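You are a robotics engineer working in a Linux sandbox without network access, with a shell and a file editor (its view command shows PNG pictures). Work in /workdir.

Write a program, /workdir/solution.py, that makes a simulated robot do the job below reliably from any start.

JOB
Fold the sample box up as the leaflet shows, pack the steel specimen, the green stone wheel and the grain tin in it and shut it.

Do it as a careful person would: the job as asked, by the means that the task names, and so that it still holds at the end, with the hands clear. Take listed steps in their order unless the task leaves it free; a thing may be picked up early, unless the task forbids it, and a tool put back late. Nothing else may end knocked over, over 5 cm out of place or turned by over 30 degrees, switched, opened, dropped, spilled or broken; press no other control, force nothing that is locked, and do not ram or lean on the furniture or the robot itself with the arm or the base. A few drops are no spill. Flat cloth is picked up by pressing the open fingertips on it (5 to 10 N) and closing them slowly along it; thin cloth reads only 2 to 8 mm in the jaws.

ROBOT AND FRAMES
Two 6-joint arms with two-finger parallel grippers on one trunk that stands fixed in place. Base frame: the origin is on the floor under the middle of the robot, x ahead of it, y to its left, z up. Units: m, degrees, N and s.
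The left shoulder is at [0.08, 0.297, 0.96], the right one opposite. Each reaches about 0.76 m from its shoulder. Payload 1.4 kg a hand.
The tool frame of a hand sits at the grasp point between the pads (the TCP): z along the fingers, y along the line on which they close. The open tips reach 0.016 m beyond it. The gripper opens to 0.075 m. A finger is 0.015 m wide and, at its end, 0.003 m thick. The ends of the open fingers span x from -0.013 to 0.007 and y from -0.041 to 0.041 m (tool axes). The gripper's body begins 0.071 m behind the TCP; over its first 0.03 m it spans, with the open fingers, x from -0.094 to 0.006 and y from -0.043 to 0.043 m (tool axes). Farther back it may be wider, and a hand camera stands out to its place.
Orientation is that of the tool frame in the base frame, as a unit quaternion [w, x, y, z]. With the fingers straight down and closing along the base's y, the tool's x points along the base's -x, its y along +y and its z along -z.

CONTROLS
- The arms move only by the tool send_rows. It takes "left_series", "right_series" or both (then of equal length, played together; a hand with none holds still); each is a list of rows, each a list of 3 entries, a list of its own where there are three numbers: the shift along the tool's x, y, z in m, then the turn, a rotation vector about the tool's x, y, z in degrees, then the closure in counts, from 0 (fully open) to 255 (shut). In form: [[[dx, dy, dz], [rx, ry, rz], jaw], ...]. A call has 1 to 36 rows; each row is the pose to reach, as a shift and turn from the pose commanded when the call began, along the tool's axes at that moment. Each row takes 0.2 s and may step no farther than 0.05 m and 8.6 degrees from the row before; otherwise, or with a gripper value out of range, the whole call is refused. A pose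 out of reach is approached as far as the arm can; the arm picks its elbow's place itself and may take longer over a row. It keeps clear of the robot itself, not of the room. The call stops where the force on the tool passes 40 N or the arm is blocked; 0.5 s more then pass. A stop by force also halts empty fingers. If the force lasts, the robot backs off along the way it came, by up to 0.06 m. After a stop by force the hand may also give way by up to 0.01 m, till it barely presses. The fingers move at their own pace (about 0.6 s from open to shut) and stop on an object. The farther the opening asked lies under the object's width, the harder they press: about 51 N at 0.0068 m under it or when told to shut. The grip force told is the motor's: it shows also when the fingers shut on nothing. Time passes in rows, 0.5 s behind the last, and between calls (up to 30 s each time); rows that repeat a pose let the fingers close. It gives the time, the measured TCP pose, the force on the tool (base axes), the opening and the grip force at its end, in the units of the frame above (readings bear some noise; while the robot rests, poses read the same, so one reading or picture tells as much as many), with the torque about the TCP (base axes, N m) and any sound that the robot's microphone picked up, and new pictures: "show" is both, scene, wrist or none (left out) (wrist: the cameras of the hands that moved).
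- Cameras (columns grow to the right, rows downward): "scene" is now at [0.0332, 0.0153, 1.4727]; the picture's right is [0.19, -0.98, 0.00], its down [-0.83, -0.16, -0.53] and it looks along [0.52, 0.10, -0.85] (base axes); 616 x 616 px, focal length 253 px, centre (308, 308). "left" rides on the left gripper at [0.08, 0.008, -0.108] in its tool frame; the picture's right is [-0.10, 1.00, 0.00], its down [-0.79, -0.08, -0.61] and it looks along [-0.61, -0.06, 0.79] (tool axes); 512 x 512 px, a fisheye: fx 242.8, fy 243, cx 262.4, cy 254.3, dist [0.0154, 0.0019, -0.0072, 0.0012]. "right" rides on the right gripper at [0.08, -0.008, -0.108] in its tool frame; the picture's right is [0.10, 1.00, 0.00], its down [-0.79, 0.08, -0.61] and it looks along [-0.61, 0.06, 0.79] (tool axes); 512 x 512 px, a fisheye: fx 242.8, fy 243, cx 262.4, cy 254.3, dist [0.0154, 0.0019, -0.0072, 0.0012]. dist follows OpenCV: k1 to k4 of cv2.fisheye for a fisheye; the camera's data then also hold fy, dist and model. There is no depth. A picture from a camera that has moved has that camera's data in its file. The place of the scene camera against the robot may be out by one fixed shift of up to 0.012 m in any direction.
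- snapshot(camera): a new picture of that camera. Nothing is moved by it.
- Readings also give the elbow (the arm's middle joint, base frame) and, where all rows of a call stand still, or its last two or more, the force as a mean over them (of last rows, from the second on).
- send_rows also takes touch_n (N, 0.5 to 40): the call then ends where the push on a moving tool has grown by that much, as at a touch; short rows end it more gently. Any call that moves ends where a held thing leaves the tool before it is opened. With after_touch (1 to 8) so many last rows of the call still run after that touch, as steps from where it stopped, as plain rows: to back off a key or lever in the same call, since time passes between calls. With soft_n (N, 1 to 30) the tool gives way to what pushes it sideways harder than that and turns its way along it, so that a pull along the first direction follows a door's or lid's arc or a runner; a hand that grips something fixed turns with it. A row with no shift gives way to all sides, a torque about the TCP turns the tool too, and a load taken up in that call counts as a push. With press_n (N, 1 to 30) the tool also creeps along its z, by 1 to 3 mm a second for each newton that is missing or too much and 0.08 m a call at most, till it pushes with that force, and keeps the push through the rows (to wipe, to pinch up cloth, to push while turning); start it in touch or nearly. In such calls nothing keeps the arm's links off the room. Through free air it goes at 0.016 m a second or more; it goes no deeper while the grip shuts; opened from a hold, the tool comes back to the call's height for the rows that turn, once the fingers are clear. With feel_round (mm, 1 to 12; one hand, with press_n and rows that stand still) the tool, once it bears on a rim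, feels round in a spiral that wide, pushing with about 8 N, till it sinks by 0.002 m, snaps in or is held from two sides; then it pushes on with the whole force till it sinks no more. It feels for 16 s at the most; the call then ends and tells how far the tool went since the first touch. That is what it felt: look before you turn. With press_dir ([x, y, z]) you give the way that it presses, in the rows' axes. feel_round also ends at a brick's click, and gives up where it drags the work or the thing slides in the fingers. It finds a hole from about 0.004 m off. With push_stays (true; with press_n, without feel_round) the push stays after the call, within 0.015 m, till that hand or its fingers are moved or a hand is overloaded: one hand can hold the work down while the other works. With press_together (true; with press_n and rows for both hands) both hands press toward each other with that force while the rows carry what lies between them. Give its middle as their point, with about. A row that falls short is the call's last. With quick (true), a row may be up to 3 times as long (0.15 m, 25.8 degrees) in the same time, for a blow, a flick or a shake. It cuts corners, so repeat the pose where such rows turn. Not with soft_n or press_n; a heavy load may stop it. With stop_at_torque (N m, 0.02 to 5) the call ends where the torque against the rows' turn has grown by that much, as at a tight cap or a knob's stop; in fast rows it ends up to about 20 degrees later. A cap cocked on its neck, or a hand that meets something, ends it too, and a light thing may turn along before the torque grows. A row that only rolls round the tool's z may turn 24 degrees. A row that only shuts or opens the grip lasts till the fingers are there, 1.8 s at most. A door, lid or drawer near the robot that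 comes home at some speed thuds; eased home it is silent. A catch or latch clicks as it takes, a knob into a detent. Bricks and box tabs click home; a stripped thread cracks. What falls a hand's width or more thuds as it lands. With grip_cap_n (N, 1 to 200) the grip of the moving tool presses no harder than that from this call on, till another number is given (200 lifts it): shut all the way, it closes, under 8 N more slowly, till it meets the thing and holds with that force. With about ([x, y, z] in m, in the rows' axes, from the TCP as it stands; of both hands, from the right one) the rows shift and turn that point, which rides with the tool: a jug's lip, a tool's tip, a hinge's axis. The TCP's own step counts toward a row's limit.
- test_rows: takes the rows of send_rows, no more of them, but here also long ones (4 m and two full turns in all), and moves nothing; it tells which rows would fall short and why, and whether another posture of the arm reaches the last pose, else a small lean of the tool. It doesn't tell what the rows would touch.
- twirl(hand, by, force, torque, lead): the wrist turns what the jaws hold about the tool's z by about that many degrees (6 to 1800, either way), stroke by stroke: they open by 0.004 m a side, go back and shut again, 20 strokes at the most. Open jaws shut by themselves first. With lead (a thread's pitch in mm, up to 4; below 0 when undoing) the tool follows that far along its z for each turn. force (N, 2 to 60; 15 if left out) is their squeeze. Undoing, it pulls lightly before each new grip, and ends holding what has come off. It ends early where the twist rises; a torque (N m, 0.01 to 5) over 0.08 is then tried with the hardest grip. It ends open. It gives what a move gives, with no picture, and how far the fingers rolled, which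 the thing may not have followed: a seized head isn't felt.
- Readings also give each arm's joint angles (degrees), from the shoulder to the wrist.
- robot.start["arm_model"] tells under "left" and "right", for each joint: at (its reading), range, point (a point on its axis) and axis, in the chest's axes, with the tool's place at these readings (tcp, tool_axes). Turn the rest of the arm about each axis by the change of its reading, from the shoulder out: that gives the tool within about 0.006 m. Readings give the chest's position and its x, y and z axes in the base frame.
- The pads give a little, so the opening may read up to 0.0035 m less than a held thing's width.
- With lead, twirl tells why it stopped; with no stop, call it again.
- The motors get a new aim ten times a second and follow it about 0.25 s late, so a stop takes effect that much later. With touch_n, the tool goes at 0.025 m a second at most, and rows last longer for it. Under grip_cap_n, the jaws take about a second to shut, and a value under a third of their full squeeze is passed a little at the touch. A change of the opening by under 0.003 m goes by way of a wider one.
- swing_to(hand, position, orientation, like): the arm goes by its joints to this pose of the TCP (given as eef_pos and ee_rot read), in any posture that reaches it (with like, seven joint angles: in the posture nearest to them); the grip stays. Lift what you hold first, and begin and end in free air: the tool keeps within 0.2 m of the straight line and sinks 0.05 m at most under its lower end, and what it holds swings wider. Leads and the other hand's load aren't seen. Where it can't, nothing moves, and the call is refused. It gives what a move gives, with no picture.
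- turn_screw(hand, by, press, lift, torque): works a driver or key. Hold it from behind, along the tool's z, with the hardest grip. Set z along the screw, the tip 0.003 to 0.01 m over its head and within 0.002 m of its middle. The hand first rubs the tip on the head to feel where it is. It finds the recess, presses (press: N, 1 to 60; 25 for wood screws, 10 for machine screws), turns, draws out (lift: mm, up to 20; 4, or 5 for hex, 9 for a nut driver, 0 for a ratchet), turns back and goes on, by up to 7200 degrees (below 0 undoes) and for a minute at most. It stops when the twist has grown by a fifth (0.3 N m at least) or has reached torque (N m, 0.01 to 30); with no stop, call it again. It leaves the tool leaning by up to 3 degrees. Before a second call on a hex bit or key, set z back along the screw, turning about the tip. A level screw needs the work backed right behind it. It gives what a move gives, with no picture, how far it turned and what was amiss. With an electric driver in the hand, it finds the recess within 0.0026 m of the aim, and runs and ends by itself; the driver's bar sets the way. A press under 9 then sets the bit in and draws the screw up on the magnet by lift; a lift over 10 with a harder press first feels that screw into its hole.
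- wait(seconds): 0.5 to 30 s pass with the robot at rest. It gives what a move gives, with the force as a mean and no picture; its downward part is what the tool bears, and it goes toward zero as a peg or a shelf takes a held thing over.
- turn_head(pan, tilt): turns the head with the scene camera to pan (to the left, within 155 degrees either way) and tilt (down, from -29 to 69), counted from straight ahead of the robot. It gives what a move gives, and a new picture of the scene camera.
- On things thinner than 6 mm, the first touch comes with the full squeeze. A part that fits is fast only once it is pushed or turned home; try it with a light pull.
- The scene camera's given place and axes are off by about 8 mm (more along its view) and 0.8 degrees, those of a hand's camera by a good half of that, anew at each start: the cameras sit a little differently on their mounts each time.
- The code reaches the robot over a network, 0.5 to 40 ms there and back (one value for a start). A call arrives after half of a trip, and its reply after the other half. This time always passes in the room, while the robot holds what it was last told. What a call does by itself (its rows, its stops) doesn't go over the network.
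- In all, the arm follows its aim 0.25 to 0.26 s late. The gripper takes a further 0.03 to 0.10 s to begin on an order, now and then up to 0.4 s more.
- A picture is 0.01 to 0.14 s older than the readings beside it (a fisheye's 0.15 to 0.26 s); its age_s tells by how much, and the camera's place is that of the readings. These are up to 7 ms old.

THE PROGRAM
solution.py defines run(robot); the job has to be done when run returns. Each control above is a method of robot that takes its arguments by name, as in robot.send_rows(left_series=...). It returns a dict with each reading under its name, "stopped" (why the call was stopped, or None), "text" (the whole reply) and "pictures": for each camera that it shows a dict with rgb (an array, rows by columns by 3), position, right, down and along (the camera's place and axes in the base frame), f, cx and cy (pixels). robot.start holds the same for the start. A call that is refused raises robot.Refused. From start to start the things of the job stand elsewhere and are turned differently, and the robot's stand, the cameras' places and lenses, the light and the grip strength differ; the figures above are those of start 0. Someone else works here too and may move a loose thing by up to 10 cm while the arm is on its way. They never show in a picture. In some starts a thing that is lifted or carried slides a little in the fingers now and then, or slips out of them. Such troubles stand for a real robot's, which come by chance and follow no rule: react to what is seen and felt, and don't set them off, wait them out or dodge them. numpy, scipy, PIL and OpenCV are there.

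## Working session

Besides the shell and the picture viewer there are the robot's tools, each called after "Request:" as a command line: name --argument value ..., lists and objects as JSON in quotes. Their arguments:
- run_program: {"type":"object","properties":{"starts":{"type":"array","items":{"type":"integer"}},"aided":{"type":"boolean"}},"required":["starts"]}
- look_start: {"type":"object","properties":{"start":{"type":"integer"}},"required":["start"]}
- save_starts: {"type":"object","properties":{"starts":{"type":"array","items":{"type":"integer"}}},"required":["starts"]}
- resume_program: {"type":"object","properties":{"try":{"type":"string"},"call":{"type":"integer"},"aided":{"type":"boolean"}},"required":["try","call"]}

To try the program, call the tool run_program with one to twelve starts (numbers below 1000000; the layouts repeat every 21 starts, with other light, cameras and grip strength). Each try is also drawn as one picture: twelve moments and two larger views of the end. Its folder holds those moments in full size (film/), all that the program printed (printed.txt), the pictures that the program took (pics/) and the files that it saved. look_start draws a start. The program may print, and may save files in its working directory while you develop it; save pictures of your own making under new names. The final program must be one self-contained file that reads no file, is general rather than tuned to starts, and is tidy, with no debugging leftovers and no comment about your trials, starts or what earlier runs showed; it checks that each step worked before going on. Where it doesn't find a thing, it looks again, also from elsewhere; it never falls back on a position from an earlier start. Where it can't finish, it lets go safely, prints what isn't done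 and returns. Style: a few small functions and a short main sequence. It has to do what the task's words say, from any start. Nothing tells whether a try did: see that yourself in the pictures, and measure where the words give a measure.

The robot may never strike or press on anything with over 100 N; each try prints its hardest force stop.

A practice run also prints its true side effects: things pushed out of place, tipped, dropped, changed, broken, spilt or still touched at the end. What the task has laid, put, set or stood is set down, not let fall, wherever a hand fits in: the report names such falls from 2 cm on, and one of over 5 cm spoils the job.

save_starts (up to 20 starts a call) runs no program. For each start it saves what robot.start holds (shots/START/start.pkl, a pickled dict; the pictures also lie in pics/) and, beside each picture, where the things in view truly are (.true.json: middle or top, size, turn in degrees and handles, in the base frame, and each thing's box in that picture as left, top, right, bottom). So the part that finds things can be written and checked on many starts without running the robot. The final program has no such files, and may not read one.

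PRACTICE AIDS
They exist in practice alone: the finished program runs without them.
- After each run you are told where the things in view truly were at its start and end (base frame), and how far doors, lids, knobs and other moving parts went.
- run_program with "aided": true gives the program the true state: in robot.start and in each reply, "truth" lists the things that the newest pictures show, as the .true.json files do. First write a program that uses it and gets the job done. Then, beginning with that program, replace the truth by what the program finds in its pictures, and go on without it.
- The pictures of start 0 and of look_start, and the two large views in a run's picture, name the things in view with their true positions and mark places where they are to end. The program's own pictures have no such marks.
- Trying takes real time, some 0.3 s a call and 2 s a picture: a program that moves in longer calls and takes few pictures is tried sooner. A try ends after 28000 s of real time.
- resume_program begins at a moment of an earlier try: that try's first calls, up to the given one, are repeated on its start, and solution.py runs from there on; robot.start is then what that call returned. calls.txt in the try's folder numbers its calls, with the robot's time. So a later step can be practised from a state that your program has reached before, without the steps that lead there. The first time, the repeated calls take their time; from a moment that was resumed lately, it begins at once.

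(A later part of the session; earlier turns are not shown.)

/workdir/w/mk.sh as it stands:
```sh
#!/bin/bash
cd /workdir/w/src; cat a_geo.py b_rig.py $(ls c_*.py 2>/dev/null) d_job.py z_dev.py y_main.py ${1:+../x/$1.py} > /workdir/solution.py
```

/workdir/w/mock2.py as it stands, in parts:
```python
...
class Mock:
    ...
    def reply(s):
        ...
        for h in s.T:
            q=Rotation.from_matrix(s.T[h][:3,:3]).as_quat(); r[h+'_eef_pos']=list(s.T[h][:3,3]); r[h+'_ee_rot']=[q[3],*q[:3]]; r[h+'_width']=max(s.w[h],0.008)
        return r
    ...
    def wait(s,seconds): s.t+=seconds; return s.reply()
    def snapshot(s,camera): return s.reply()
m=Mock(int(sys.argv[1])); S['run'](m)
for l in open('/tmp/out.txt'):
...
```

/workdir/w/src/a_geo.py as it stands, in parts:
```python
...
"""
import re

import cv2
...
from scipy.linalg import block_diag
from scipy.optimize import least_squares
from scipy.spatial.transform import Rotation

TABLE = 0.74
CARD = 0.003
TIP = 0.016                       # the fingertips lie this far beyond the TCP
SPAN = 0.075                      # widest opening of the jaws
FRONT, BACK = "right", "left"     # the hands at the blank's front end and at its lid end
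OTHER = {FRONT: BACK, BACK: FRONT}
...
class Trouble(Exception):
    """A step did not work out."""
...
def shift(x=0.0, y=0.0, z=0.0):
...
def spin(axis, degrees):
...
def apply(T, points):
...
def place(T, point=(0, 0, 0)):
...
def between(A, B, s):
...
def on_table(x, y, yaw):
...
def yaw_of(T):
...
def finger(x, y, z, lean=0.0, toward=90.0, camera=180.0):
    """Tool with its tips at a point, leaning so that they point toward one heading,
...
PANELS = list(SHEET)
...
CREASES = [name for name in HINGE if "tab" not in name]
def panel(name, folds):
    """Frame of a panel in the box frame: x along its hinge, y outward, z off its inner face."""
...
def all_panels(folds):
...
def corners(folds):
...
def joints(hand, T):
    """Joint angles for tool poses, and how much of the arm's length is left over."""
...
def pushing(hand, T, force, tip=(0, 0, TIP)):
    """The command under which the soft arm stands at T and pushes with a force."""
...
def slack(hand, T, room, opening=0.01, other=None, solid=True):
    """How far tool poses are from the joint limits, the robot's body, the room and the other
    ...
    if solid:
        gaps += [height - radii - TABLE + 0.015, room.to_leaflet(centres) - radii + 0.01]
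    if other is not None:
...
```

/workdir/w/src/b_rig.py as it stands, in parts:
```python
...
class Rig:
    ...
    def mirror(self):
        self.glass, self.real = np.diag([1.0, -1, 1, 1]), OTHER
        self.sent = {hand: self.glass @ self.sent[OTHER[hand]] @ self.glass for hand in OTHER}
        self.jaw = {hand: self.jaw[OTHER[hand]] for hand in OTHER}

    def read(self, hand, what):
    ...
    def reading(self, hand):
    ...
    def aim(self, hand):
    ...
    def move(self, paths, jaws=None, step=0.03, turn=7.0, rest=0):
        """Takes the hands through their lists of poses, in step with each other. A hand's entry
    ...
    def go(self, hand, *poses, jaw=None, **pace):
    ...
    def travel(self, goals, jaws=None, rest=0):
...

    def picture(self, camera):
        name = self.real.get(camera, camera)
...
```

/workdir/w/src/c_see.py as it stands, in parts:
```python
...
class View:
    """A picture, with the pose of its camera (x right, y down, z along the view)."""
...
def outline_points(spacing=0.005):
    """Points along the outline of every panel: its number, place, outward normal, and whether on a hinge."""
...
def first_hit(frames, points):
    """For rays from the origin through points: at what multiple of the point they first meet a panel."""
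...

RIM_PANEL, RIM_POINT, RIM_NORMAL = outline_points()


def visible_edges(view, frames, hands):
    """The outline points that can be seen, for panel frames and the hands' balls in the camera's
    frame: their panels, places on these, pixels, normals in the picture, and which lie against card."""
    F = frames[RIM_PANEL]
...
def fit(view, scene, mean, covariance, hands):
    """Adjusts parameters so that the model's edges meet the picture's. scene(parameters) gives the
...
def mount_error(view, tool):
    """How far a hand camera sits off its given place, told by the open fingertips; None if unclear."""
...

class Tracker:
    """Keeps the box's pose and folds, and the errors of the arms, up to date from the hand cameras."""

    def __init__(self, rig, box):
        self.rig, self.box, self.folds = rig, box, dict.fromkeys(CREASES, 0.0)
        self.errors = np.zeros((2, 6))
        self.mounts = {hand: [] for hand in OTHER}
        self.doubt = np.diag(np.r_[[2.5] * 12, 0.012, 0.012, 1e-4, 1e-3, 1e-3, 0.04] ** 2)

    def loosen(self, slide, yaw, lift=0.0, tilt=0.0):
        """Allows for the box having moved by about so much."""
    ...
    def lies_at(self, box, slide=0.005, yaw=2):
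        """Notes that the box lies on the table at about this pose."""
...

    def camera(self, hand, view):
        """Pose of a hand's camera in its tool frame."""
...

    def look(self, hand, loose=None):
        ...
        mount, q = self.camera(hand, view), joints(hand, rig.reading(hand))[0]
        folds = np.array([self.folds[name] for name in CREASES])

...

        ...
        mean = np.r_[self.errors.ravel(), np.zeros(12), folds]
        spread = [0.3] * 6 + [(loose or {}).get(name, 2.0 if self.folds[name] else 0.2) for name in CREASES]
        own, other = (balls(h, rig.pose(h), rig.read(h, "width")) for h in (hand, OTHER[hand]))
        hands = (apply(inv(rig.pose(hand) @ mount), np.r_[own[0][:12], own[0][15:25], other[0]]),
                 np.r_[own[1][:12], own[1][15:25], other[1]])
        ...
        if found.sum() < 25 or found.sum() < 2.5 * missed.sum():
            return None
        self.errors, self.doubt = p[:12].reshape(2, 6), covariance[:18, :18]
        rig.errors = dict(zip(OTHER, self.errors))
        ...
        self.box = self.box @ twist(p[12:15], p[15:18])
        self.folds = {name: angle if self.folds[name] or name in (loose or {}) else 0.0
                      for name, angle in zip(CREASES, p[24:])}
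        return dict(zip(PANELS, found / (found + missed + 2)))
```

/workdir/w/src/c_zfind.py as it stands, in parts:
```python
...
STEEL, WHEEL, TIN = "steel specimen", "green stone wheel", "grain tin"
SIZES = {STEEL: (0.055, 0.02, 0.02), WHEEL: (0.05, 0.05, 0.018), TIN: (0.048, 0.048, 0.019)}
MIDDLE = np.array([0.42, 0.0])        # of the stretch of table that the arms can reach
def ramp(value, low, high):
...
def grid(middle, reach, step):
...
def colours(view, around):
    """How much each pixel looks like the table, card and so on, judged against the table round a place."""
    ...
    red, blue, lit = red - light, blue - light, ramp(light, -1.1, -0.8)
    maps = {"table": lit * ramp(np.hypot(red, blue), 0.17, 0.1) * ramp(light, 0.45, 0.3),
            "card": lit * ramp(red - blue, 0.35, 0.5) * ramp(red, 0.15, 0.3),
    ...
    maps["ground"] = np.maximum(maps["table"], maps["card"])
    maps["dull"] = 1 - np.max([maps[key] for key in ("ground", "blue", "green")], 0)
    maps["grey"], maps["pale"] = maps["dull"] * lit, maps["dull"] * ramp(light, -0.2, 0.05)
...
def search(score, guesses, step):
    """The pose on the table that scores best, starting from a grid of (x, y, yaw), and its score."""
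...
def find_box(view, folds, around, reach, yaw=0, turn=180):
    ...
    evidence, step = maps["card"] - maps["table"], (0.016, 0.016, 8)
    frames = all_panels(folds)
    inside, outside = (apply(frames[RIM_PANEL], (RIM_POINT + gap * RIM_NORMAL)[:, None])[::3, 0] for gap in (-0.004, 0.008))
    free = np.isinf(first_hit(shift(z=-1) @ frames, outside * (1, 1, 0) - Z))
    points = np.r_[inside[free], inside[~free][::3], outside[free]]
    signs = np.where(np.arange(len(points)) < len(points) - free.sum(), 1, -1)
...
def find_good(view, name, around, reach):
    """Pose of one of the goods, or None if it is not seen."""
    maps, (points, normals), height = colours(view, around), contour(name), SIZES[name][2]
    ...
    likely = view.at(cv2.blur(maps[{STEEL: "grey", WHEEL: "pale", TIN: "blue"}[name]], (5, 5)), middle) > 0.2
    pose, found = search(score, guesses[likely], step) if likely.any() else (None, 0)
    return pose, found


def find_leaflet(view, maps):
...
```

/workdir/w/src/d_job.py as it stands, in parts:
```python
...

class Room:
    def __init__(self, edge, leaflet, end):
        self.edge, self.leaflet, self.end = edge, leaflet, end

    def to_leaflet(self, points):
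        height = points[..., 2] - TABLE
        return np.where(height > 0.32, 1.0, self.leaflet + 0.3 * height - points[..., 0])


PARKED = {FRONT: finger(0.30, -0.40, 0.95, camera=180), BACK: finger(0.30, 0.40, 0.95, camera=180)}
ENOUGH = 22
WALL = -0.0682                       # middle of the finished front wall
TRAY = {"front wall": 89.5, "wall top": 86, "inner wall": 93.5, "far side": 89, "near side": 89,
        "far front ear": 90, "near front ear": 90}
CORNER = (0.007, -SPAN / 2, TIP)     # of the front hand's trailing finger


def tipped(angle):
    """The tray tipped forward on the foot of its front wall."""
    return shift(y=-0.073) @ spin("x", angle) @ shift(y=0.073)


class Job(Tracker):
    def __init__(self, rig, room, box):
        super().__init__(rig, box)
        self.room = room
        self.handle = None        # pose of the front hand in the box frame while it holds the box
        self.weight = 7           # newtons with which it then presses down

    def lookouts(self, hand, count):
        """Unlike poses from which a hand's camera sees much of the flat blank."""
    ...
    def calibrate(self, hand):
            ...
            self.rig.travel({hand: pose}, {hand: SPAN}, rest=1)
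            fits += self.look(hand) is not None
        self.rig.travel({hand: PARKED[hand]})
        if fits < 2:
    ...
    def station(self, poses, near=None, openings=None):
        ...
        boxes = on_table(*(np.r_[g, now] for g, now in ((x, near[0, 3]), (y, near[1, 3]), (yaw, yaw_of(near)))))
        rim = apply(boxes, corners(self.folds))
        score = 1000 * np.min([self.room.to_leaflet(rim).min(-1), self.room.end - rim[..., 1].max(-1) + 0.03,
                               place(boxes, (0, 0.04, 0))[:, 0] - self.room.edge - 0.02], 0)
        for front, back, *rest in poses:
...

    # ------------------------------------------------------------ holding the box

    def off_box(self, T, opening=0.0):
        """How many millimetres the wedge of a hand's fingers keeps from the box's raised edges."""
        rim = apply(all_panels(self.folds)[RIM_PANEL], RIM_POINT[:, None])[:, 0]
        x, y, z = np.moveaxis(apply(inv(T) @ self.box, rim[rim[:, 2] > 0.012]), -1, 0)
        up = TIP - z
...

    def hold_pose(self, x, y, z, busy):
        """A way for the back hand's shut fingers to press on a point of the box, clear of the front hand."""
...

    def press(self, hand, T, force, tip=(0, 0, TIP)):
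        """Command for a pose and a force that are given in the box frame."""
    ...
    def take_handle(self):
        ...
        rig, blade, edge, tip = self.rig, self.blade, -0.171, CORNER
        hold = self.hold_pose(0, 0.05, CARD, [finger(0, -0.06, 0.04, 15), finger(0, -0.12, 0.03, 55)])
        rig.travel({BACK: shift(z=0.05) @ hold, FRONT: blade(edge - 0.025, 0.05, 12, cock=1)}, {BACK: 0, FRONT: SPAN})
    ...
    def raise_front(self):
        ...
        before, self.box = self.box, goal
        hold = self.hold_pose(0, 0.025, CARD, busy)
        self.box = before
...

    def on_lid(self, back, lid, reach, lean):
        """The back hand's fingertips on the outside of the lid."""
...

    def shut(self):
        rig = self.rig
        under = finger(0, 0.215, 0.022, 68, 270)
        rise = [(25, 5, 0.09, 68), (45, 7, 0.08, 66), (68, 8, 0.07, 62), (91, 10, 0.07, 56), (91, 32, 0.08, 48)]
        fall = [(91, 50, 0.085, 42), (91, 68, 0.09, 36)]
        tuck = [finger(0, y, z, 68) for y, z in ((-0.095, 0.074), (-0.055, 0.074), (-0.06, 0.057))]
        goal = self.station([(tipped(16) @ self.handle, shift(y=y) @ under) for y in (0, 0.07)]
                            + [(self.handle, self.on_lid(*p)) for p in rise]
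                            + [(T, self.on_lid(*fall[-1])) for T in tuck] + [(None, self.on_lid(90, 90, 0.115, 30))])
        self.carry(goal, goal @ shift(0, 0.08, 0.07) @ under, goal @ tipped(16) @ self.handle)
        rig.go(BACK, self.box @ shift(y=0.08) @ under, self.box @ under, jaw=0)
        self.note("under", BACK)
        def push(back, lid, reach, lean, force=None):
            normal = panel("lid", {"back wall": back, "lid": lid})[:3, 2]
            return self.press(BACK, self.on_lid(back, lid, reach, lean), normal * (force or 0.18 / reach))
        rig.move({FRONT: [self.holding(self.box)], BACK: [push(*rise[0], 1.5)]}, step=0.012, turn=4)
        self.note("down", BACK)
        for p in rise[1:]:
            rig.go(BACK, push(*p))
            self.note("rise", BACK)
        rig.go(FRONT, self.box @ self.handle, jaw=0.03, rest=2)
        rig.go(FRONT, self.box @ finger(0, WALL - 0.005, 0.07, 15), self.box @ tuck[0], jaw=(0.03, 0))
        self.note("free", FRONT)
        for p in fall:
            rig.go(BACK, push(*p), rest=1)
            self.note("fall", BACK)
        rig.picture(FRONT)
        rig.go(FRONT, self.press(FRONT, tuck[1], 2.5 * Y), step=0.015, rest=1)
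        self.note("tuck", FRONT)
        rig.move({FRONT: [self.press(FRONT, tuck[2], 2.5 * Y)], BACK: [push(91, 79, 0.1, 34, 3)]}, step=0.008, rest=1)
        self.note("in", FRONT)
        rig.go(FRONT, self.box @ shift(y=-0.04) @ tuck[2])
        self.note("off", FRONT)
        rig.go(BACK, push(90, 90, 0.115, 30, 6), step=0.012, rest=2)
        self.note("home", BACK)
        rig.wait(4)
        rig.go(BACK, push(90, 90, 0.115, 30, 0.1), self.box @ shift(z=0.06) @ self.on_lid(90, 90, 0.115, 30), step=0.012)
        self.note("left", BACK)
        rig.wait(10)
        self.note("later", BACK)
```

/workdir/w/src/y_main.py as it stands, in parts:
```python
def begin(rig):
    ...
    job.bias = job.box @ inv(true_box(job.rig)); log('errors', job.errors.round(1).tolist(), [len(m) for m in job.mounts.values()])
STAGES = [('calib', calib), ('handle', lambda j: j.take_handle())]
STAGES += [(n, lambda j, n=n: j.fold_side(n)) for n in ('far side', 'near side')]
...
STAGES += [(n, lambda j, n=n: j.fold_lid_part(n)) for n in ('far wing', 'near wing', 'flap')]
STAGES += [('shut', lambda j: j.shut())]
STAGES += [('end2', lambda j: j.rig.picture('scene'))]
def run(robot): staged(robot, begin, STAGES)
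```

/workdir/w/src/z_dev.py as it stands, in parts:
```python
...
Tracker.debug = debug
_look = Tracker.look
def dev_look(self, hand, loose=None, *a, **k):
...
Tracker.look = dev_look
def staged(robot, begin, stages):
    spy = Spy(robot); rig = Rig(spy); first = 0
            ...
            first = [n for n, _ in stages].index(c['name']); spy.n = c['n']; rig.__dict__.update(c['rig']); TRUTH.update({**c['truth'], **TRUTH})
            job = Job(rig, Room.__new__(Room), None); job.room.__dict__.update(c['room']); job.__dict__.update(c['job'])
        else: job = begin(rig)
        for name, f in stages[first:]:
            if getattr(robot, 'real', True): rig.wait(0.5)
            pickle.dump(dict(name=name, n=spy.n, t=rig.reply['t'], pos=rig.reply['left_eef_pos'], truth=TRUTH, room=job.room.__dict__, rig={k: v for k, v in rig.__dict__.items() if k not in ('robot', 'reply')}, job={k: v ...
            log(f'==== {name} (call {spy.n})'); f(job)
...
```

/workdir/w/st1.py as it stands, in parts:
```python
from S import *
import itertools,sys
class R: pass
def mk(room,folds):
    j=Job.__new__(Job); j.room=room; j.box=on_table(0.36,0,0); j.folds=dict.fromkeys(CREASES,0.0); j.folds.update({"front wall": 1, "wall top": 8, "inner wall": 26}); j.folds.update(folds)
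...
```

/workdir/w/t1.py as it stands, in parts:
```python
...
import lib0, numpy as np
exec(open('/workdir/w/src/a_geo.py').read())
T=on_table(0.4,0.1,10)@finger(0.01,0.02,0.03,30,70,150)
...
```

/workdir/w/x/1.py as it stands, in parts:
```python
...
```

```bash
cd /workdir/w; python - <<'E'
s=open('src/c_zfind.py').read()
s=s.replace('''    maps = {"table": lit * ramp(np.hypot(red, blue), 0.17, 0.1) * ramp(light, 0.45, 0.3),''','''    contrast = abs(light - median_filter(light[::2, ::2], 11).repeat(2, 0).repeat(2, 1)[:len(light), :len(light)])
    maps = {"table": lit * ramp(np.hypot(red, blue), 0.17, 0.1) * ramp(light, 0.45, 0.3) * ramp(contrast, 0.25, 0.12),''')
s=s.replace('''    pose, found = search(score, guesses[likely], step) if likely.any() else (None, 0)
    return pose, found
''','''    return search(score, guesses[likely], step) if likely.any() else (None, 0)
''').replace('''"""Pose of one of the goods, or None if it is not seen."""''','''"""Likeliest pose of one of the goods, and how well it fits there."""''')
s+='''

class Room:
    """The table's limits, the leaflet, and the goods that lie about."""

    def __init__(self, view):
        maps = colours(view, MIDDLE)
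        self.edge, self.right, self.left = table_limits(view, maps)
        self.leaflet, found = find_leaflet(view, maps)
        log("room", self.edge, self.right, self.left, place(self.leaflet), yaw_of(self.leaflet), found)
        self.goods = {}

    def to_leaflet(self, points):
        x, y, z = np.moveaxis(apply(inv(self.leaflet), points), -1, 0)
        return np.max([0.33 * z - 0.94 * x, abs(y) - 0.215, z - 0.27], 0)

    def to_things(self, points, but=None):
        gaps = [np.maximum(norm((points - place(pose))[..., :2], axis=-1) - 0.028, points[..., 2] - TABLE - 0.012)
                for name, pose in self.goods.items() if name != but]
        return np.min([self.to_leaflet(points), *gaps], 0)

    def to_brink(self, points):
        return np.min([points[..., 0] - self.edge, points[..., 1] - self.right, self.left - points[..., 1]], 0)
'''
open('src/c_zfind.py','w').write(s)

s=open('src/a_geo.py').read()
s=s.replace("from scipy.optimize","from scipy.ndimage import median_filter\nfrom scipy.optimize")
s=s.replace("room.to_leaflet(centres) - radii + 0.01]","room.to_things(centres) - radii + 0.01]")
open('src/a_geo.py','w').write(s)

s=open('src/c_see.py').read()
i=s.index("class Tracker:")
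tr=s[i:]; s=s[:i].rstrip()+"\n"
open('src/c_see.py','w').write(s)
tr=tr.replace('''    def __init__(self, rig, box):
        self.rig, self.box, self.folds = rig, box, dict.fromkeys(CREASES, 0.0)
''','''    def __init__(self, rig):
        self.rig, self.box, self.folds = rig, None, dict.fromkeys(CREASES, 0.0)
        self.scene_error = np.eye(4)
''').replace("0.012, 0.012, 1e-4","0.02, 0.02, 1e-4")
a=tr.index("    def camera(self, hand, view):"); b=tr.index("        folds = np.array(")
tr=tr[:a]+'''    def view(self, camera):
        """A new picture, its camera's pose corrected for the errors that are known."""
        rig, view = self.rig, View(self.rig.picture(camera))
        if camera == "scene":
            view.pose = self.scene_error @ view.pose
            return view
        error = mount_error(view, rig.reading(camera)) if rig.read(camera, "width") > SPAN - 0.001 else None
        if error is not None:
            self.mounts[camera].append(error)
        error = np.median(self.mounts[camera] or [np.zeros(3)], 0)
        view.pose = rig.pose(camera) @ inv(rig.reading(camera)) @ view.pose @ shift(*error)
        return view

    def look(self, hand, loose=None, moved=False):
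        """Takes a picture with a hand and tells whether the model fits it. Loose tells by about how many
        degrees creases may be off; a box that may have been moved is searched for if it does not fit."""
        view = self.view(hand)
        if self.adjust(hand, view, loose or {}):
            return True
        if moved:
            box, found = find_box(view, self.folds, place(self.box)[:2], (0.12, 0.12), yaw_of(self.box), 32)
            log("refind", place(inv(self.box) @ box), yaw_of(inv(self.box) @ box), found)
            if found > 0.25:
                self.lies_at(box, 0.008, 2)
                return self.adjust(hand, view, loose or {})
        return False

    def adjust(self, hand, view, loose):
        rig, arm = self.rig, list(OTHER).index(hand)
        mount, q = inv(rig.pose(hand)) @ view.pose, joints(hand, rig.reading(hand))[0]
'''+tr[b:]
tr=tr.replace("(loose or {}).get(name, 2.0","loose.get(name, 2.0").replace("name in (loose or {}) else","name in loose else")
tr=tr.replace("            return None\n        self.errors","            return False\n        self.errors").replace("        return dict(zip(PANELS, found / (found + missed + 2)))","        return True")
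tr=tr.replace("apply(inv(rig.pose(hand) @ mount), ","apply(inv(view.pose), ")
open('src/c_ztrack.py','w').write("\n\n"+tr)

s=open('src/d_job.py').read()
a=s.index("class Room:"); b=s.index("PARKED = {")
s=s[:a]+s[b:]
s=s.replace('''ENOUGH = 22''','''ASIDE = {FRONT: finger(0.13, -0.60, 0.97, camera=105), BACK: finger(0.13, 0.60, 0.97, camera=255)}
ENOUGH = 22''')
s=s.replace('''    def __init__(self, rig, room, box):
        super().__init__(rig, box)
        self.room = room
''','''    def __init__(self, rig):
        super().__init__(rig)
        self.room = None
''')
s=s.replace('''            fits += self.look(hand) is not None
''','''            fits += self.look(hand, moved=True)
''')
s=s.replace('''        score = 1000 * np.min([self.room.to_leaflet(rim).min(-1), self.room.end - rim[..., 1].max(-1) + 0.03,
                               place(boxes, (0, 0.04, 0))[:, 0] - self.room.edge - 0.02], 0)''','''        score = 1000 * np.min([self.room.to_things(rim).min(-1), self.room.left - rim[..., 1].max(-1) + 0.03,
                               self.room.to_brink(apply(boxes, [(0, 0.04, 0), (0, -0.08, 0)])).min(-1) - 0.04], 0)''')
s=s.replace("rim = apply(boxes, corners(self.folds))","rim = apply(boxes, rim_points(self.folds)[::6])")
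s=s.replace('''        rim = apply(all_panels(self.folds)[RIM_PANEL], RIM_POINT[:, None])[:, 0]
        x, y, z''','''        rim = rim_points(self.folds)
        x, y, z''')
a=s.index("    def hold_pose("); b=s.index("    def press(self")
s=s[:a]+'''    def hold_pose(self, hand, points, busy):
        """Poses in which a hand's shut fingers press on points of the room, clear of the other hand's poses."""
        lean, toward, camera = (g.ravel() for g in np.meshgrid((0, 10, 20, 30, 38), range(0, 360, 30), range(0, 360, 30)))
        ways = np.array([finger(*point, lean, toward, camera) for point in points])
        score = np.min([slack(hand, shift(z=up) @ ways, self.room, other=T) for T in busy for up in (0, 0.06)]
                       + [self.off_box(ways) + 12, slack(hand, pushing(hand, ways, -14 * Z), None, solid=False) + 8], (0, 1))
        best = np.argmax(np.minimum(score, 35) - 0.1 * lean - 0.02 * abs(joints(hand, ways[0])[0][:, 5]))
        log("hold", lean[best], toward[best], camera[best], "slack", score[best].round())
        return ways[:, best]

'''+s[b:]
s=s.replace("hold = self.hold_pose(0, 0.05, CARD, [finger(0, -0.06, 0.04, 15), finger(0, -0.12, 0.03, 55)])","hold, = self.hold_pose(BACK, [place(self.box, (0, 0.05, CARD))], self.box @ [finger(0, -0.06, 0.04, 15), finger(0, -0.12, 0.03, 55)])")
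s=s.replace("hold = self.hold_pose(0, 0.025, CARD, busy)","hold, = self.hold_pose(BACK, [place(goal, (0, 0.025, CARD))], goal @ busy)")
a=s.index("    def lookouts(")
s=s[:a]+'''    def survey(self):
        """A picture of the whole table, with the arms out of the way."""
        self.rig.travel(ASIDE, dict.fromkeys(OTHER, SPAN), rest=1)
        return self.view("scene")

    def size_up(self):
        """Finds the blank, the room and the goods, and learns the errors of the arms and the scene camera."""
        self.rig.turn_head(0, 60)
        for _ in range(2):
            view = self.survey()
            self.box, found = find_box(view, self.folds, MIDDLE, (0.22, 0.36))
            log("blank", place(self.box), yaw_of(self.box), found)
            if abs(yaw_of(self.box)) < 90:
                break
            self.rig.mirror()
        self.room = Room(view)
        for hand in OTHER:
            self.calibrate(hand)
        view = self.survey()
        seen, _ = find_box(view, self.folds, place(self.box)[:2], (0.05, 0.05), yaw_of(self.box), 8)
        self.scene_error = shift(*(place(self.box) - place(seen))[:2])
        log("scene error", place(self.scene_error))
        view.pose = self.scene_error @ view.pose
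        self.room = Room(view)
        for name in SIZES:
            pose, found = find_good(view, name, MIDDLE, (0.3, 0.65))
            self.said_good(name, pose, found)
            if found > 0.3:
                self.room.goods[name] = pose

'''+s[a:]
s=s.replace('''    # ------------------------------------------------------------ holding the box
''','''    # ------------------------------------------------------------ moving the goods

    def plan_transfer(self, name, pose, goals, costs):
        """The best hand and grip to take one of the goods from a pose to one of several others.
        Returns the hand, its pose at the thing, the grip, and the goal."""
        sources = pose @ spin("z", np.arange(0, 360, 180 if name == STEEL else 15))
        options, opening = [], SIZES[name][1] + 0.012
        for hand in OTHER:
            for lean, heading in itertools.product((-25, -12, 0, 12, 24, 36), (0, 90) if name == STEEL else (0,)):
                grip = finger(0, 0, 0.004 + abs(lean) / 6000, lean, heading + 180, heading)
                opening = SIZES[name][heading == 0] + 0.01

                def scores(poses, opening):
                    tools = poses @ grip
                    tips = apply(tools, [(0, s * (opening / 2 + 0.004), TIP) for s in (-1, 1)])
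                    free = np.min([slack(hand, tools, self.room, opening), slack(hand, shift(z=LIFT) @ tools, self.room),
                                   self.off_box(tools, opening) * 2, self.room.to_things(tips).min(-1) * 1000 + 4], 0)
                    return np.minimum(free, ENOUGH) - 0.02 * abs(joints(hand, tools)[0][:, 5])

                taking, leaving = scores(sources, SPAN), scores(goals, opening) - costs
                worth = min(taking.max(), leaving.max() + 5) + 0.3 * leaving.max() - 0.15 * abs(lean) - heading / 30
                options.append((worth, taking.max(), hand, sources[taking.argmax()] @ grip, grip, goals[leaving.argmax()], lean, heading, leaving.max()))
        best = max(options, key=lambda option: option[0])
        log("transfer", name, best[2], "lean", best[6], best[7], "slack", best[1].round(), best[8].round(), "to", place(best[5]))
        return best[2:6]

    def pick_up(self, name, goals, costs):
        """Looks at one of the goods from above, again if it has moved, and grips it."""
        rig, pose = self.rig, self.room.goods.pop(name, None)
        for attempt in range(8):
            if pose is None:
                pose, found = find_good(self.survey(), name, MIDDLE, (0.3, 0.65))
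                self.said_good(name, pose, found)
            if pose is None:
                continue
            hand, tool, grip, goal = self.plan_transfer(name, pose, goals, costs)
            if norm(place(rig.aim(hand)) - place(tool)) > 0.15:
                rig.travel({OTHER[hand]: PARKED[OTHER[hand]], hand: shift(z=0.13) @ tool}, {hand: SPAN})
            rig.travel({hand: shift(z=LIFT) @ tool}, {hand: SPAN}, rest=1)
            seen, found = find_good(self.view(hand), name, place(pose)[:2], (0.12, 0.12))
            self.said_good(name, seen, found)
            pose, before = (seen if found > 0.45 else None), pose
            if pose is None or norm(place(pose) - place(before)) > 0.02:
                continue
            if name == STEEL:
                tool = pose @ spin("z", 180 * round(yaw_of(inv(pose) @ tool @ inv(grip)) / 180)) @ grip
            else:
                tool = shift(*(place(pose) - place(before))) @ tool
            rig.go(hand, shift(z=0.035) @ tool, shift(z=-0.002) @ tool, step=0.02, rest=1)
            rig.go(hand, shift(z=-0.002) @ tool, jaw=0, rest=3)
            self.note("grip", hand)
            rig.go(hand, shift(z=LIFT) @ tool, step=0.02)
            self.note("lift", hand)
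            if rig.read(hand, "width") > 0.012:
                return hand, grip, goal
            pose = before
        raise Trouble(f"the {name} could not be picked up")

    def set_down(self, hand, name, tool):
        """Lowers what the hand holds till it bears, and lets go. Tells whether it was still held."""
        rig = self.rig
        rig.go(hand, shift(z=LIFT) @ tool, shift(z=0.02) @ tool, step=0.02)
        rig.go(hand, pushing(hand, tool, -2 * Z), step=0.008, rest=1)
        self.note("set", hand)
        width = rig.read(hand, "width")
        rig.go(hand, rig.aim(hand), rig.aim(hand), tool, shift(z=LIFT) @ tool, jaw=min(width + 0.012, SPAN), step=0.02)
        return width > 0.012

    def clear_table(self, goal):
        """Puts aside the goods that lie where the blank will be slid about."""
        poses = [between(self.box, goal, s) for s in (0, 0.5, 1)]
        poses += [on_table(0.37, y, yaw) for y in (-0.08, 0.12) for yaw in (-12, 20)]
        swept = apply(np.array(poses), np.r_[corners({}), [(0, -0.23, 0)]]).reshape(-1, 3)
        sides = ConvexHull(swept[:, :2]).equations

        def clearance(points):
            return (points[..., :2] @ sides[:, :2].T + sides[:, 2]).max(-1)

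        for name, pose in list(self.room.goods.items()):
            spots = grid((*MIDDLE, TABLE), (0.24, 0.6, 0), (0.03, 0.03, 1)).reshape(-1, 3)
            spots = spots[(self.room.to_brink(spots) > 0.055) & (self.room.to_things(spots, name) > 0.065)
                          & (clearance(spots) > clearance(place(pose)) + 0.025)]
            log("clearance", name, clearance(place(pose)))
            if clearance(place(pose)) > 0.035 or not len(spots):
                continue
            costs = 25 * norm(spots - place(pose), axis=-1) + 300 * np.maximum(0.07 - clearance(spots), 0)
            spots, costs = spots[np.argsort(costs)[:25]], np.sort(costs)[:25] - costs.min()
            goals = shift(*spots.T)[:, None] @ spin("z", np.arange(0, 360, 45))
            for _ in range(4):
                hand, grip, spot = self.pick_up(name, goals.reshape(-1, 4, 4), costs.repeat(8))
                self.rig.travel({hand: shift(z=LIFT) @ spot @ grip})
                if self.set_down(hand, name, spot @ grip):
                    self.room.goods[name] = spot
                    break

    def pack(self, name):
        x, y = SLOTS[name]
        slots = shift(x, y, CARD) @ spin("z", np.arange(0, 360, 180 if name == STEEL else 15))
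        for _ in range(4):
            hand, grip, slot = self.pick_up(name, self.box @ slots, 0)
            slot = inv(self.box) @ slot
            self.rig.travel({hand: shift(z=LIFT) @ self.box @ slot @ grip}, rest=1)
            self.loosen(0.004, 2)
            if self.rig.read(hand, "width") > 0.012 and self.look(hand, moved=True):
                pass
            if self.set_down(hand, name, self.box @ slot @ grip):
                return
        raise Trouble(f"the {name} is not in the box")

    # ------------------------------------------------------------ holding the box

    def first_station(self):
        edge = [shift(0, -0.0375) @ finger(0, -0.171 + 0.075, z, 12) for z in (0, 0.05)]
        edge += [finger(0, y, z, 52) @ shift(y=SPAN / 2) for y, z in ((-0.196, 0.025), (-0.183, 0.002), (-0.15, 0.004))]
        goods, self.room.goods = self.room.goods, {}
        goal = self.station([(T, finger(0, 0.05, CARD, 25, 300, 200)) for T in edge]
                            + [(finger(0, -0.15, -0.01, 64), None, False)])
        self.room.goods = goods
        return goal

    def drag(self, goal):
        """Both hands press on the flat blank and slide it toward a goal."""
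        rig, spots = self.rig, {FRONT: (0, -0.1, CARD), BACK: (0, 0.12, CARD)}
        ends = {hand: [place(box, spot) for box in (self.box, goal)] for hand, spot in spots.items()}
        tools = {FRONT: self.hold_pose(FRONT, ends[FRONT], [np.array([finger(*p, 20, 270) for p in ends[BACK]])[:, None]])}
        tools[BACK] = self.hold_pose(BACK, ends[BACK], [tools[FRONT][:, None]])
        rig.travel({hand: shift(z=0.05) @ tools[hand][0] for hand in OTHER}, dict.fromkeys(OTHER, 0), rest=1)
        before = self.box
        self.loosen(0.003, 1)
        if self.look(FRONT, moved=True) and norm(place(self.box) - place(before)) > 0.015:
            return
        paths = {}
        for hand, (start, end) in tools.items():
            way = place(end) - place(start)
            down, along = -6 * Z, 4 * way / (norm(way) + 0.01)
            paths[hand] = [start, pushing(hand, start, down), *(pushing(hand, T, down + along) for T in (start, between(start, end, 0.5), end)),
                           pushing(hand, end, down)]
        rig.move(paths, step=0.012, rest=1)
        for hand in OTHER: self.note("drag", hand)
        rig.move({hand: [end, shift(z=0.07) @ end] for hand, (_, end) in tools.items()}, step=0.02, rest=1)
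        self.lies_at(between(before, goal, 0.85), 0.02, 5)
        self.look(FRONT, moved=True)
        self.look(BACK, moved=True)

    def set_out(self):
        """Clears the table and brings the blank to where its inner wall can be lifted."""
        self.clear_table(self.first_station())
        for _ in range(6):
            goal = self.first_station()
            if norm(place(goal) - place(self.box)) < 0.012 and abs(yaw_of(inv(goal) @ self.box)) < 5:
                return
            self.drag(goal)
''')
s=s.replace('''TRAY = {''','''LIFT = 0.07                          # the goods are looked at and carried at this height
SLOTS = {STEEL: (0, 0.038), WHEEL: (-0.033, -0.012), TIN: (0.033, -0.012)}
TRAY = {''')
open('src/d_job.py','w').write(s)

s=open('src/c_see.py').read()
s=s.replace('''RIM_PANEL, RIM_POINT, RIM_NORMAL = outline_points()
''','''RIM_PANEL, RIM_POINT, RIM_NORMAL = outline_points()


def rim_points(folds, outside=0.0):
    return apply(all_panels(folds)[RIM_PANEL], (RIM_POINT + outside * RIM_NORMAL)[:, None])[:, 0]
''')
open('src/c_see.py','w').write(s)
s=open('src/c_zfind.py').read()
s=s.replace('''    frames = all_panels(folds)
    inside, outside = (apply(frames[RIM_PANEL], (RIM_POINT + gap * RIM_NORMAL)[:, None])[::3, 0] for gap in (-0.004, 0.008))
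    free = np.isinf(first_hit(shift(z=-1) @ frames, outside * (1, 1, 0) - Z))
''','''    inside, outside = rim_points(folds, -0.004)[::3], rim_points(folds, 0.008)[::3]
    eye = place(inv(on_table(*around, yaw)) @ view.pose)
    free = np.isinf(first_hit(shift(*-eye) @ all_panels(folds), outside - eye))
''')
open('src/c_zfind.py','w').write(s)
s=open('src/a_geo.py').read()
s=s.replace("import re\n","import itertools\nimport re\n").replace("from scipy.spatial.transform","from scipy.spatial import ConvexHull\nfrom scipy.spatial.transform")
open('src/a_geo.py','w').write(s)
s=open('src/b_rig.py').read()
s=s.replace('''    def picture(self''','''    def turn_head(self, pan, tilt):
        self.reply = self.robot.turn_head(pan=pan * self.glass[1, 1], tilt=tilt)

    def picture(self''')
s=s.replace('''        self.glass, self.real = np.diag([1.0, -1, 1, 1]), OTHER
        self.sent = {hand: self.glass @ self.sent[OTHER[hand]] @ self.glass for hand in OTHER}''','''        glass = np.diag([1.0, -1, 1, 1])
        self.glass, self.real = glass @ self.glass, {hand: self.real[OTHER[hand]] for hand in OTHER}
        self.sent = {hand: glass @ self.sent[OTHER[hand]] @ glass for hand in OTHER}''')
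open('src/b_rig.py','w').write(s)

s=open('src/z_dev.py').read()
a=s.index("_look = Tracker.look"); b=s.index("def staged(")
s=s[:a]+'''_adjust = Tracker.adjust
def dev_adjust(self, hand, view, loose):
    self.last_loose = loose
    if not getattr(self.rig.robot._r, 'real', True):
        if 'front wall' in loose and not self.folds['front wall']: self.folds['front wall'] = 8
        return True
    r = _adjust(self, hand, view, loose)
    log(self.said + ('' if r else ' FAILED') + truth_text(self))
    return r
Tracker.adjust = dev_adjust
def said_good(self, name, pose, found):
    s = f'good {name[:5]} {found:.2f}'
    if pose is not None:
        s += ' at (%.3f %.3f)' % tuple(place(pose)[:2])
        if name in TRUTH:
            t = TRUTH[name]; g = self.rig.glass
            s += ' off (%d %d)' % tuple(1000 * (place(pose) - g[:3, :3] @ t['centre'])[:2]) + (' y%d' % ((yaw_of(pose) - g[1, 1] * t['yaw'] + 90) % 180 - 90) if name == STEEL else '')
    log(s)
Job.said_good = said_good
'''+s[b:]
s=s.replace("job = Job(rig, Room.__new__(Room), None); job.room","job = Job(rig); job.room = Room.__new__(Room); job.room")
s=s.replace("room=job.room.__dict__,","room=job.room and job.room.__dict__,").replace("job.room.__dict__.update(c['room']);","job.room.__dict__.update(c['room'] or {});")
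s=s.replace("        else: job = begin(rig)","            if 'end' in (c['room'] or {}): job.room.__dict__.update(edge=0.16, left=0.55, right=-0.56, leaflet=on_table(0.60, 0.085, -17), goods={})\n        else: job = Job(rig)").replace("def staged(robot, begin, stages)","def staged(robot, stages)")
open('src/z_dev.py','w').write(s)
s=open('src/y_main.py').read()
s=s[s.index("STAGES = "):]
s='''def size_up(job):
    job.size_up()
    if 'sample box' in TRUTH:
        log('box off', truth_text(job)); job.bias = job.box @ inv(true_box(job.rig))
    log('errors', job.errors.round(1).tolist(), [len(m) for m in job.mounts.values()])
'''+s.replace("[('calib', calib), ","[('size', size_up), ('set out', lambda j: j.set_out()), ").replace("staged(robot, begin, STAGES)","staged(robot, STAGES)")
s=s.replace("STAGES += [('shut'","STAGES += [('free', lambda j: j.let_go())] + [(n, lambda j, n=n: j.pack(n)) for n in SIZES]\nSTAGES += [('shut'")
open('src/y_main.py','w').write(s)
E
python v8.py | cut -c1-150 | head -20
```

```text
 0 box   1   8   0 0.47 |L 0.65 0.24 -32 0.39 |T 0.32 -0.49 0.71 |0.39 213 y51 |0.76   6 |none 2.1s
 1 box   2  14   0 0.47 |L 0.54 0.38  26 0.41 |T 0.19 -0.52 0.58 |0.72  13 y0 |0.24  15 |0.78  14 2.1s
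 2 box   2  20   0 0.43 |L 0.45 -0.34  31 0.26 |T 0.22 -0.51 0.70 |0.44  26 y6 |0.14  21 |0.50  23 2.3s
 3 box  11   0   0 0.70 |L 0.51 0.06  21 0.35 |T 0.20 -0.59 0.58 |0.45 254 y38 |0.92  11 |0.82  11 2.2s
 4 box   9   6   0 0.54 |L 0.71 0.23   2 0.39 |T 0.32 -0.48 0.76 |0.42 531 y4 |0.94   5 |0.23  16 2.2s
 5 box   8  16   0 0.52 |L 0.59 0.41  35 0.36 |T 0.27 -0.56 0.60 |0.69  14 y4 |0.94  17 |0.46  14 2.3s
 6 box   4   4  -1 0.53 |L 0.54 0.27  -3 0.31 |T 0.20 -0.47 0.64 |0.41 430 y47 |0.91   6 |0.79  11 2.2s
 7 box  10   9   0 0.59 |L 0.67 -0.02 -10 0.34 |T 0.28 -0.53 0.71 |0.64  10 y5 |0.81  13 |0.65  16 2.2s
 8 box  -3   0  -1 0.68 |L 0.63 0.16   2 0.58 |T 0.18 -0.48 0.74 |0.80   8 y0 |0.67   9 |0.74   9 2.1s
 9 box   0   0   0 0.48 |L 0.71 0.12  -6 0.34 |T 0.32 -0.43 0.72 |0.43 134 y-16 |0.17   6 |0.63   4 2.1s
10 box  -5   0   0 0.70 |L 0.65 -0.06  36 0.35 |T 0.21 -0.49 0.74 |0.71   3 y1 |0.97   4 |0.75  14 1.9s
11 box  15   2   0 0.55 |L 0.54 0.06  32 0.32 |T 0.20 -0.48 0.73 |0.62  14 y3 |0.72  17 |0.72  10 1.9s
12 box -32  -5   0 0.68 |L 0.62 0.02   8 0.53 |T 0.19 -0.54 0.67 |0.73  35 y-1 |0.03 247 |0.82  35 1.9s
13 box  19  -6   0 0.57 |L 0.71 -0.26   0 0.30 |T 0.28 -0.58 0.58 |0.66  19 y0 |0.22  23 |0.73  21 2.2s
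14 box   3  -3   0 0.62 |L 0.68 -0.09   4 0.52 |T 0.19 -0.59 0.59 |0.70   5 y0 |0.08   5 |0.74   1 2.2s
15 box   9 -18   0 0.58 |L 0.66 -0.31  30 0.29 |T 0.19 -0.66 0.43 |0.66  22 y0 |0.96  23 |0.80  11 2.3s
16 box  18  12  -1 0.49 |L 0.59 0.20  35 0.28 |T 0.24 -0.47 0.54 |0.67  20 y1 |0.11  21 |0.74  20 2.0s
17 box   1   0   0 0.61 |L 0.67 0.09  19 0.45 |T 0.22 -0.54 0.55 |0.78   3 y0 |0.05 343 |0.83   2 2.2s
18 box   9 -10   0 0.59 |L 0.58 -0.08 -16 0.39 |T 0.23 -0.56 0.54 |0.44 175 y53 |0.68  21 |0.57  21 2.2s
19 box   9  12   0 0.63 |L 0.72 0.00   2 0.39 |T 0.23 -0.47 0.77 |0.80  10 y0 |0.72  12 |0.72  23 2.2s
```

```bash
cd /workdir/w; python - <<'E'
s=open('src/c_zfind.py').read()
s=s.replace(''' * ramp(light, 0.45, 0.3) * ramp(contrast, 0.25, 0.12),''',''' * ramp(light, 0.45, 0.3),''')
s=s.replace('''    maps["dull"] = 1 - np.max([maps[key] for key in ("ground", "blue", "green")], 0)''','''    maps["dull"] = 1 - np.max([maps["table"] * ramp(contrast, 0.25, 0.12), maps["card"], maps["blue"], maps["green"]], 0)''')
open('src/c_zfind.py','w').write(s)
s=open('src/d_job.py').read()
s=s.replace('''    def on_lid(self''','''    def let_go(self):
        """Leaves the tray where both hands reach into it."""
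        rig = self.rig
        rig.travel({BACK: PARKED[BACK]})
        inside = [finger(x, y, z, 12, 0) for x, y in SLOTS.values() for z in (0.005, 0.005 + LIFT)]
        self.carry(self.station([(T, None) for T in (self.handle, *inside)] + [(None, T) for T in inside]))
        rig.go(FRONT, self.box @ self.handle, jaw=0.03, rest=2)
        rig.go(FRONT, self.box @ shift(z=0.07) @ self.handle, jaw=SPAN, rest=1)
        self.look(FRONT)

    def on_lid(self''')
a=s.index("    def shut(self):")
s=s[:a]+'''    def shut(self):
        rig = self.rig
        rig.travel({BACK: PARKED[BACK]})
        rig.travel({FRONT: self.box @ finger(0, WALL, 0.09)}, {FRONT: SPAN}, rest=1)
        self.loosen(0.004, 2)
        self.look(FRONT, moved=True)
        self.take_wall()
        under = finger(0, 0.215, 0.022, 68, 270)
        rise = [(25, 5, 0.09, 68), (45, 7, 0.085, 66), (68, 8, 0.08, 62), (90, 8, 0.08, 56)]
        fall = [(91, 30, 0.1, 48), (91, 50, 0.105, 42), (91, 68, 0.105, 36)]
        stop = finger(0, -0.075, 0.035, 68)
        tuck = [finger(0, y, z, 68) for y, z in ((-0.095, 0.074), (-0.055, 0.074), (-0.06, 0.057))]
        goal = self.station([(tipped(16) @ self.handle, shift(y=y) @ under) for y in (0, 0.07)]
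                            + [(self.handle, self.on_lid(*p)) for p in rise]
                            + [(T, self.on_lid(*fall[-1])) for T in (stop, *tuck)] + [(None, self.on_lid(90, 90, 0.115, 30))])
        self.carry(goal, goal @ shift(0, 0.08, 0.07) @ under, goal @ tipped(16) @ self.handle)
        rig.go(BACK, self.box @ shift(y=0.08) @ under, self.box @ under, jaw=0)
        self.note("under", BACK)
        def push(back, lid, reach, lean, force=None):
            normal = panel("lid", {"back wall": back, "lid": lid})[:3, 2]
            return self.press(BACK, self.on_lid(back, lid, reach, lean), normal * (force or 0.18 / reach))
        rig.move({FRONT: [self.holding(self.box)], BACK: [push(*rise[0], 1.5)]}, step=0.012, turn=4)
        self.note("down", BACK)
        rig.go(BACK, *(push(*p, 1.5) for p in rise[1:]), rest=1)
        self.note("rise", BACK)
        rig.go(FRONT, self.box @ self.handle, jaw=0.03, rest=2)
        rig.go(FRONT, self.box @ finger(0, WALL - 0.005, 0.07, 15), self.box @ tuck[0], self.box @ shift(y=-0.015) @ stop,
               self.box @ stop, jaw=(0.03, 0, 0, 0))
        self.note("stop", FRONT)
        for p in fall:
            rig.go(BACK, push(*p), rest=1)
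            self.note("fall", BACK)
        rig.go(FRONT, self.box @ shift(y=-0.02) @ stop, self.box @ tuck[0], step=0.02, rest=1)
        self.note("off", FRONT)
        rig.picture(FRONT)
        rig.go(FRONT, self.press(FRONT, tuck[1], 2.5 * Y), step=0.015, rest=1)
        self.note("tuck", FRONT)
        rig.move({FRONT: [self.press(FRONT, tuck[2], 2.5 * Y)], BACK: [push(91, 79, 0.105, 34, 3)]}, step=0.008, rest=1)
        self.note("in", FRONT)
        rig.go(FRONT, self.box @ shift(y=-0.04) @ tuck[2])
        self.note("off", FRONT)
        rig.go(BACK, push(90, 90, 0.115, 30, 6), step=0.012, rest=2)
        self.note("home", BACK)
        rig.wait(4)
        rig.go(BACK, push(90, 90, 0.115, 30, 0.1), self.box @ shift(z=0.06) @ self.on_lid(90, 90, 0.115, 30), step=0.012)
        self.note("left", BACK)
        rig.wait(10)
        self.note("later", BACK)
'''
open('src/d_job.py','w').write(s)
s=open('mock2.py').read()
s=s.replace("    def snapshot(","    def turn_head(s,pan,tilt): return s.reply()\n    def snapshot(")
s=s.replace("m=Mock(int(sys.argv[1])); S['run'](m)","""m=Mock(int(sys.argv[1])); G=S['run'].__globals__; TR=G['TRUTH']; np.set_printoptions(precision=2)
def fg(view,name,around,reach):
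    j=JOB[0]; t=TR.get(name,dict(centre=[0.55,-0.25,0.75],yaw=30)); g=j.rig.glass
    return (PARK.get(name) if name in PARK else g@G['on_table'](*t['centre'][:2],t['yaw'])@g),0.9
JOB=[];PARK={}; init=G['Job'].__init__
def ini(s,rig): init(s,rig); JOB.append(s)
G['Job'].__init__=ini; G['find_good']=fg
sd=G['Job'].set_down
def sdn(s,hand,name,tool):
    r=sd(s,hand,name,tool); PARK[name]=G['on_table'](*place(tool,(0,0,0.016))[:2],0); return True
G['Job'].set_down=sdn
pu=G['Job'].pick_up
def pun(s,*a):
    Mock.least=0.02; r=pu(s,*a); Mock.least=0.008; return r
G['Job'].pick_up=pun; Mock.least=0.008
S['run'](m)""").replace("max(s.w[h],0.008)","max(s.w[h],s.least)")
open('mock2.py','w').write(s)
E
./mk.sh; time python mock2.py 8 | head -90
```

```text
==== size (call 0)
blank [0.33 0.13 0.74] 16.94209280870172 0.6938435869934402
room 0.18499999999999997 -0.485 0.75 [0.63 0.16 0.74] 2.817883439910681 0.71636295
scene error [ 0. -0.  0.]
room 0.18499999999999997 -0.485 0.75 [0.63 0.16 0.74] 2.8363456993564955 0.7167183
good steel 0.90 at (0.391 -0.138) off (0 0) y0
good green 0.90 at (0.478 -0.172) off (0 0)
good grain 0.90 at (0.362 0.573) off (0 0)
box off  box(3 -1) y1 z0 t0
errors [[0.0, 0.0, 0.0, 0.0, 0.0, 0.0], [0.0, 0.0, 0.0, 0.0, 0.0, 0.0]] [0, 0]
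==== set out (call 27)
station [0.34 0.14] 14.0 slack 25.0
clearance steel specimen -0.1298072282071091
transfer steel specimen right lean 0 0 slack 20.0 21.0 to [ 0.51 -0.33  0.74]
good steel 0.90 at (0.391 -0.138) off (0 0) y0
clearance green stone wheel -0.036434870146736076
transfer green stone wheel right lean 0 0 slack 22.0 19.0 to [ 0.42 -0.39  0.74]
good green 0.90 at (0.478 -0.172) off (0 0)
clearance grain tin 0.1422680487250808
station [0.34 0.14] 14.0 slack 25.0
hold 10 30 240 slack 38.0
hold 0 30 210 slack 37.0
station [0.33 0.14] 14.0 slack 24.0
==== handle (call 53)
hold 0 0 240 slack 35.0
==== far side (call 73)
station [0.34 0.14] 35.0 slack 27.0
station [0.38 0.11] 28.0 slack 24.0
==== near side (call 84)
station [0.43 0.05] 21.0 slack 28.0
station [0.38 0.05] 28.0 slack 24.0
==== near back ear (call 95)
station [0.38 0.05] -7.0 slack 27.0
==== far back ear (call 107)
station [0.37 0.05] -7.0 slack 23.0
==== set (call 119)
==== near front ear (call 120)
station [0.38 0.05] -7.0 slack 19.0
==== far front ear (call 132)
station [0.31 0.08] -0.0 slack 19.0
==== end (call 144)
station [0.35 0.05] -7.0 slack 23.0
hold 30 330 210 slack 16.0
  MOCK call 146 right slack 3.0 row 1 of 10 [  7.  45.  62. -53.  58.  38.] [ 0.29 -0.12  0.77]
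==== roll (call 156)
==== seat (call 177)
==== far wing (call 186)
station [0.35 0.02] 28.0 slack 24.0
station [ 0.46 -0.1 ] 28.0 slack 22.0
==== near wing (call 197)
station [ 0.46 -0.1 ] 21.0 slack 27.0
station [ 0.44 -0.1 ] 21.0 slack 24.0
==== flap (call 208)
station [ 0.44 -0.1 ] 21.0 slack 26.0
station [ 0.44 -0.07] -21.0 slack 22.0
==== free (call 219)
station [ 0.38 -0.04] -21.0 slack 29.0
==== steel specimen (call 224)
transfer steel specimen right lean 24 90 slack 21.0 18.0 to [ 0.39 -0.01  0.74]
good steel 0.90 at (0.510 -0.330) off (119 -191) y67
==== green stone wheel (call 234)
transfer green stone wheel right lean -12 0 slack 21.0 17.0 to [ 0.34 -0.05  0.74]
good green 0.90 at (0.420 -0.390) off (-57 -218)
==== grain tin (call 244)
transfer grain tin left lean 36 0 slack 22.0 20.0 to [ 0.4  -0.07  0.74]
good grain 0.90 at (0.362 0.573) off (0 0)
==== shut (call 254)
station [ 0.38 -0.04] -0.0 slack 20.0
==== end2 (call 278)
mock time 478 calls 279
real	0m10.565s
user	0m10.081s
sys	0m0.711s
```

```bash
cd /workdir/w; echo "del STAGES[3:]" > x/2.py; ./mk.sh 2
```

```text
(no output)
```

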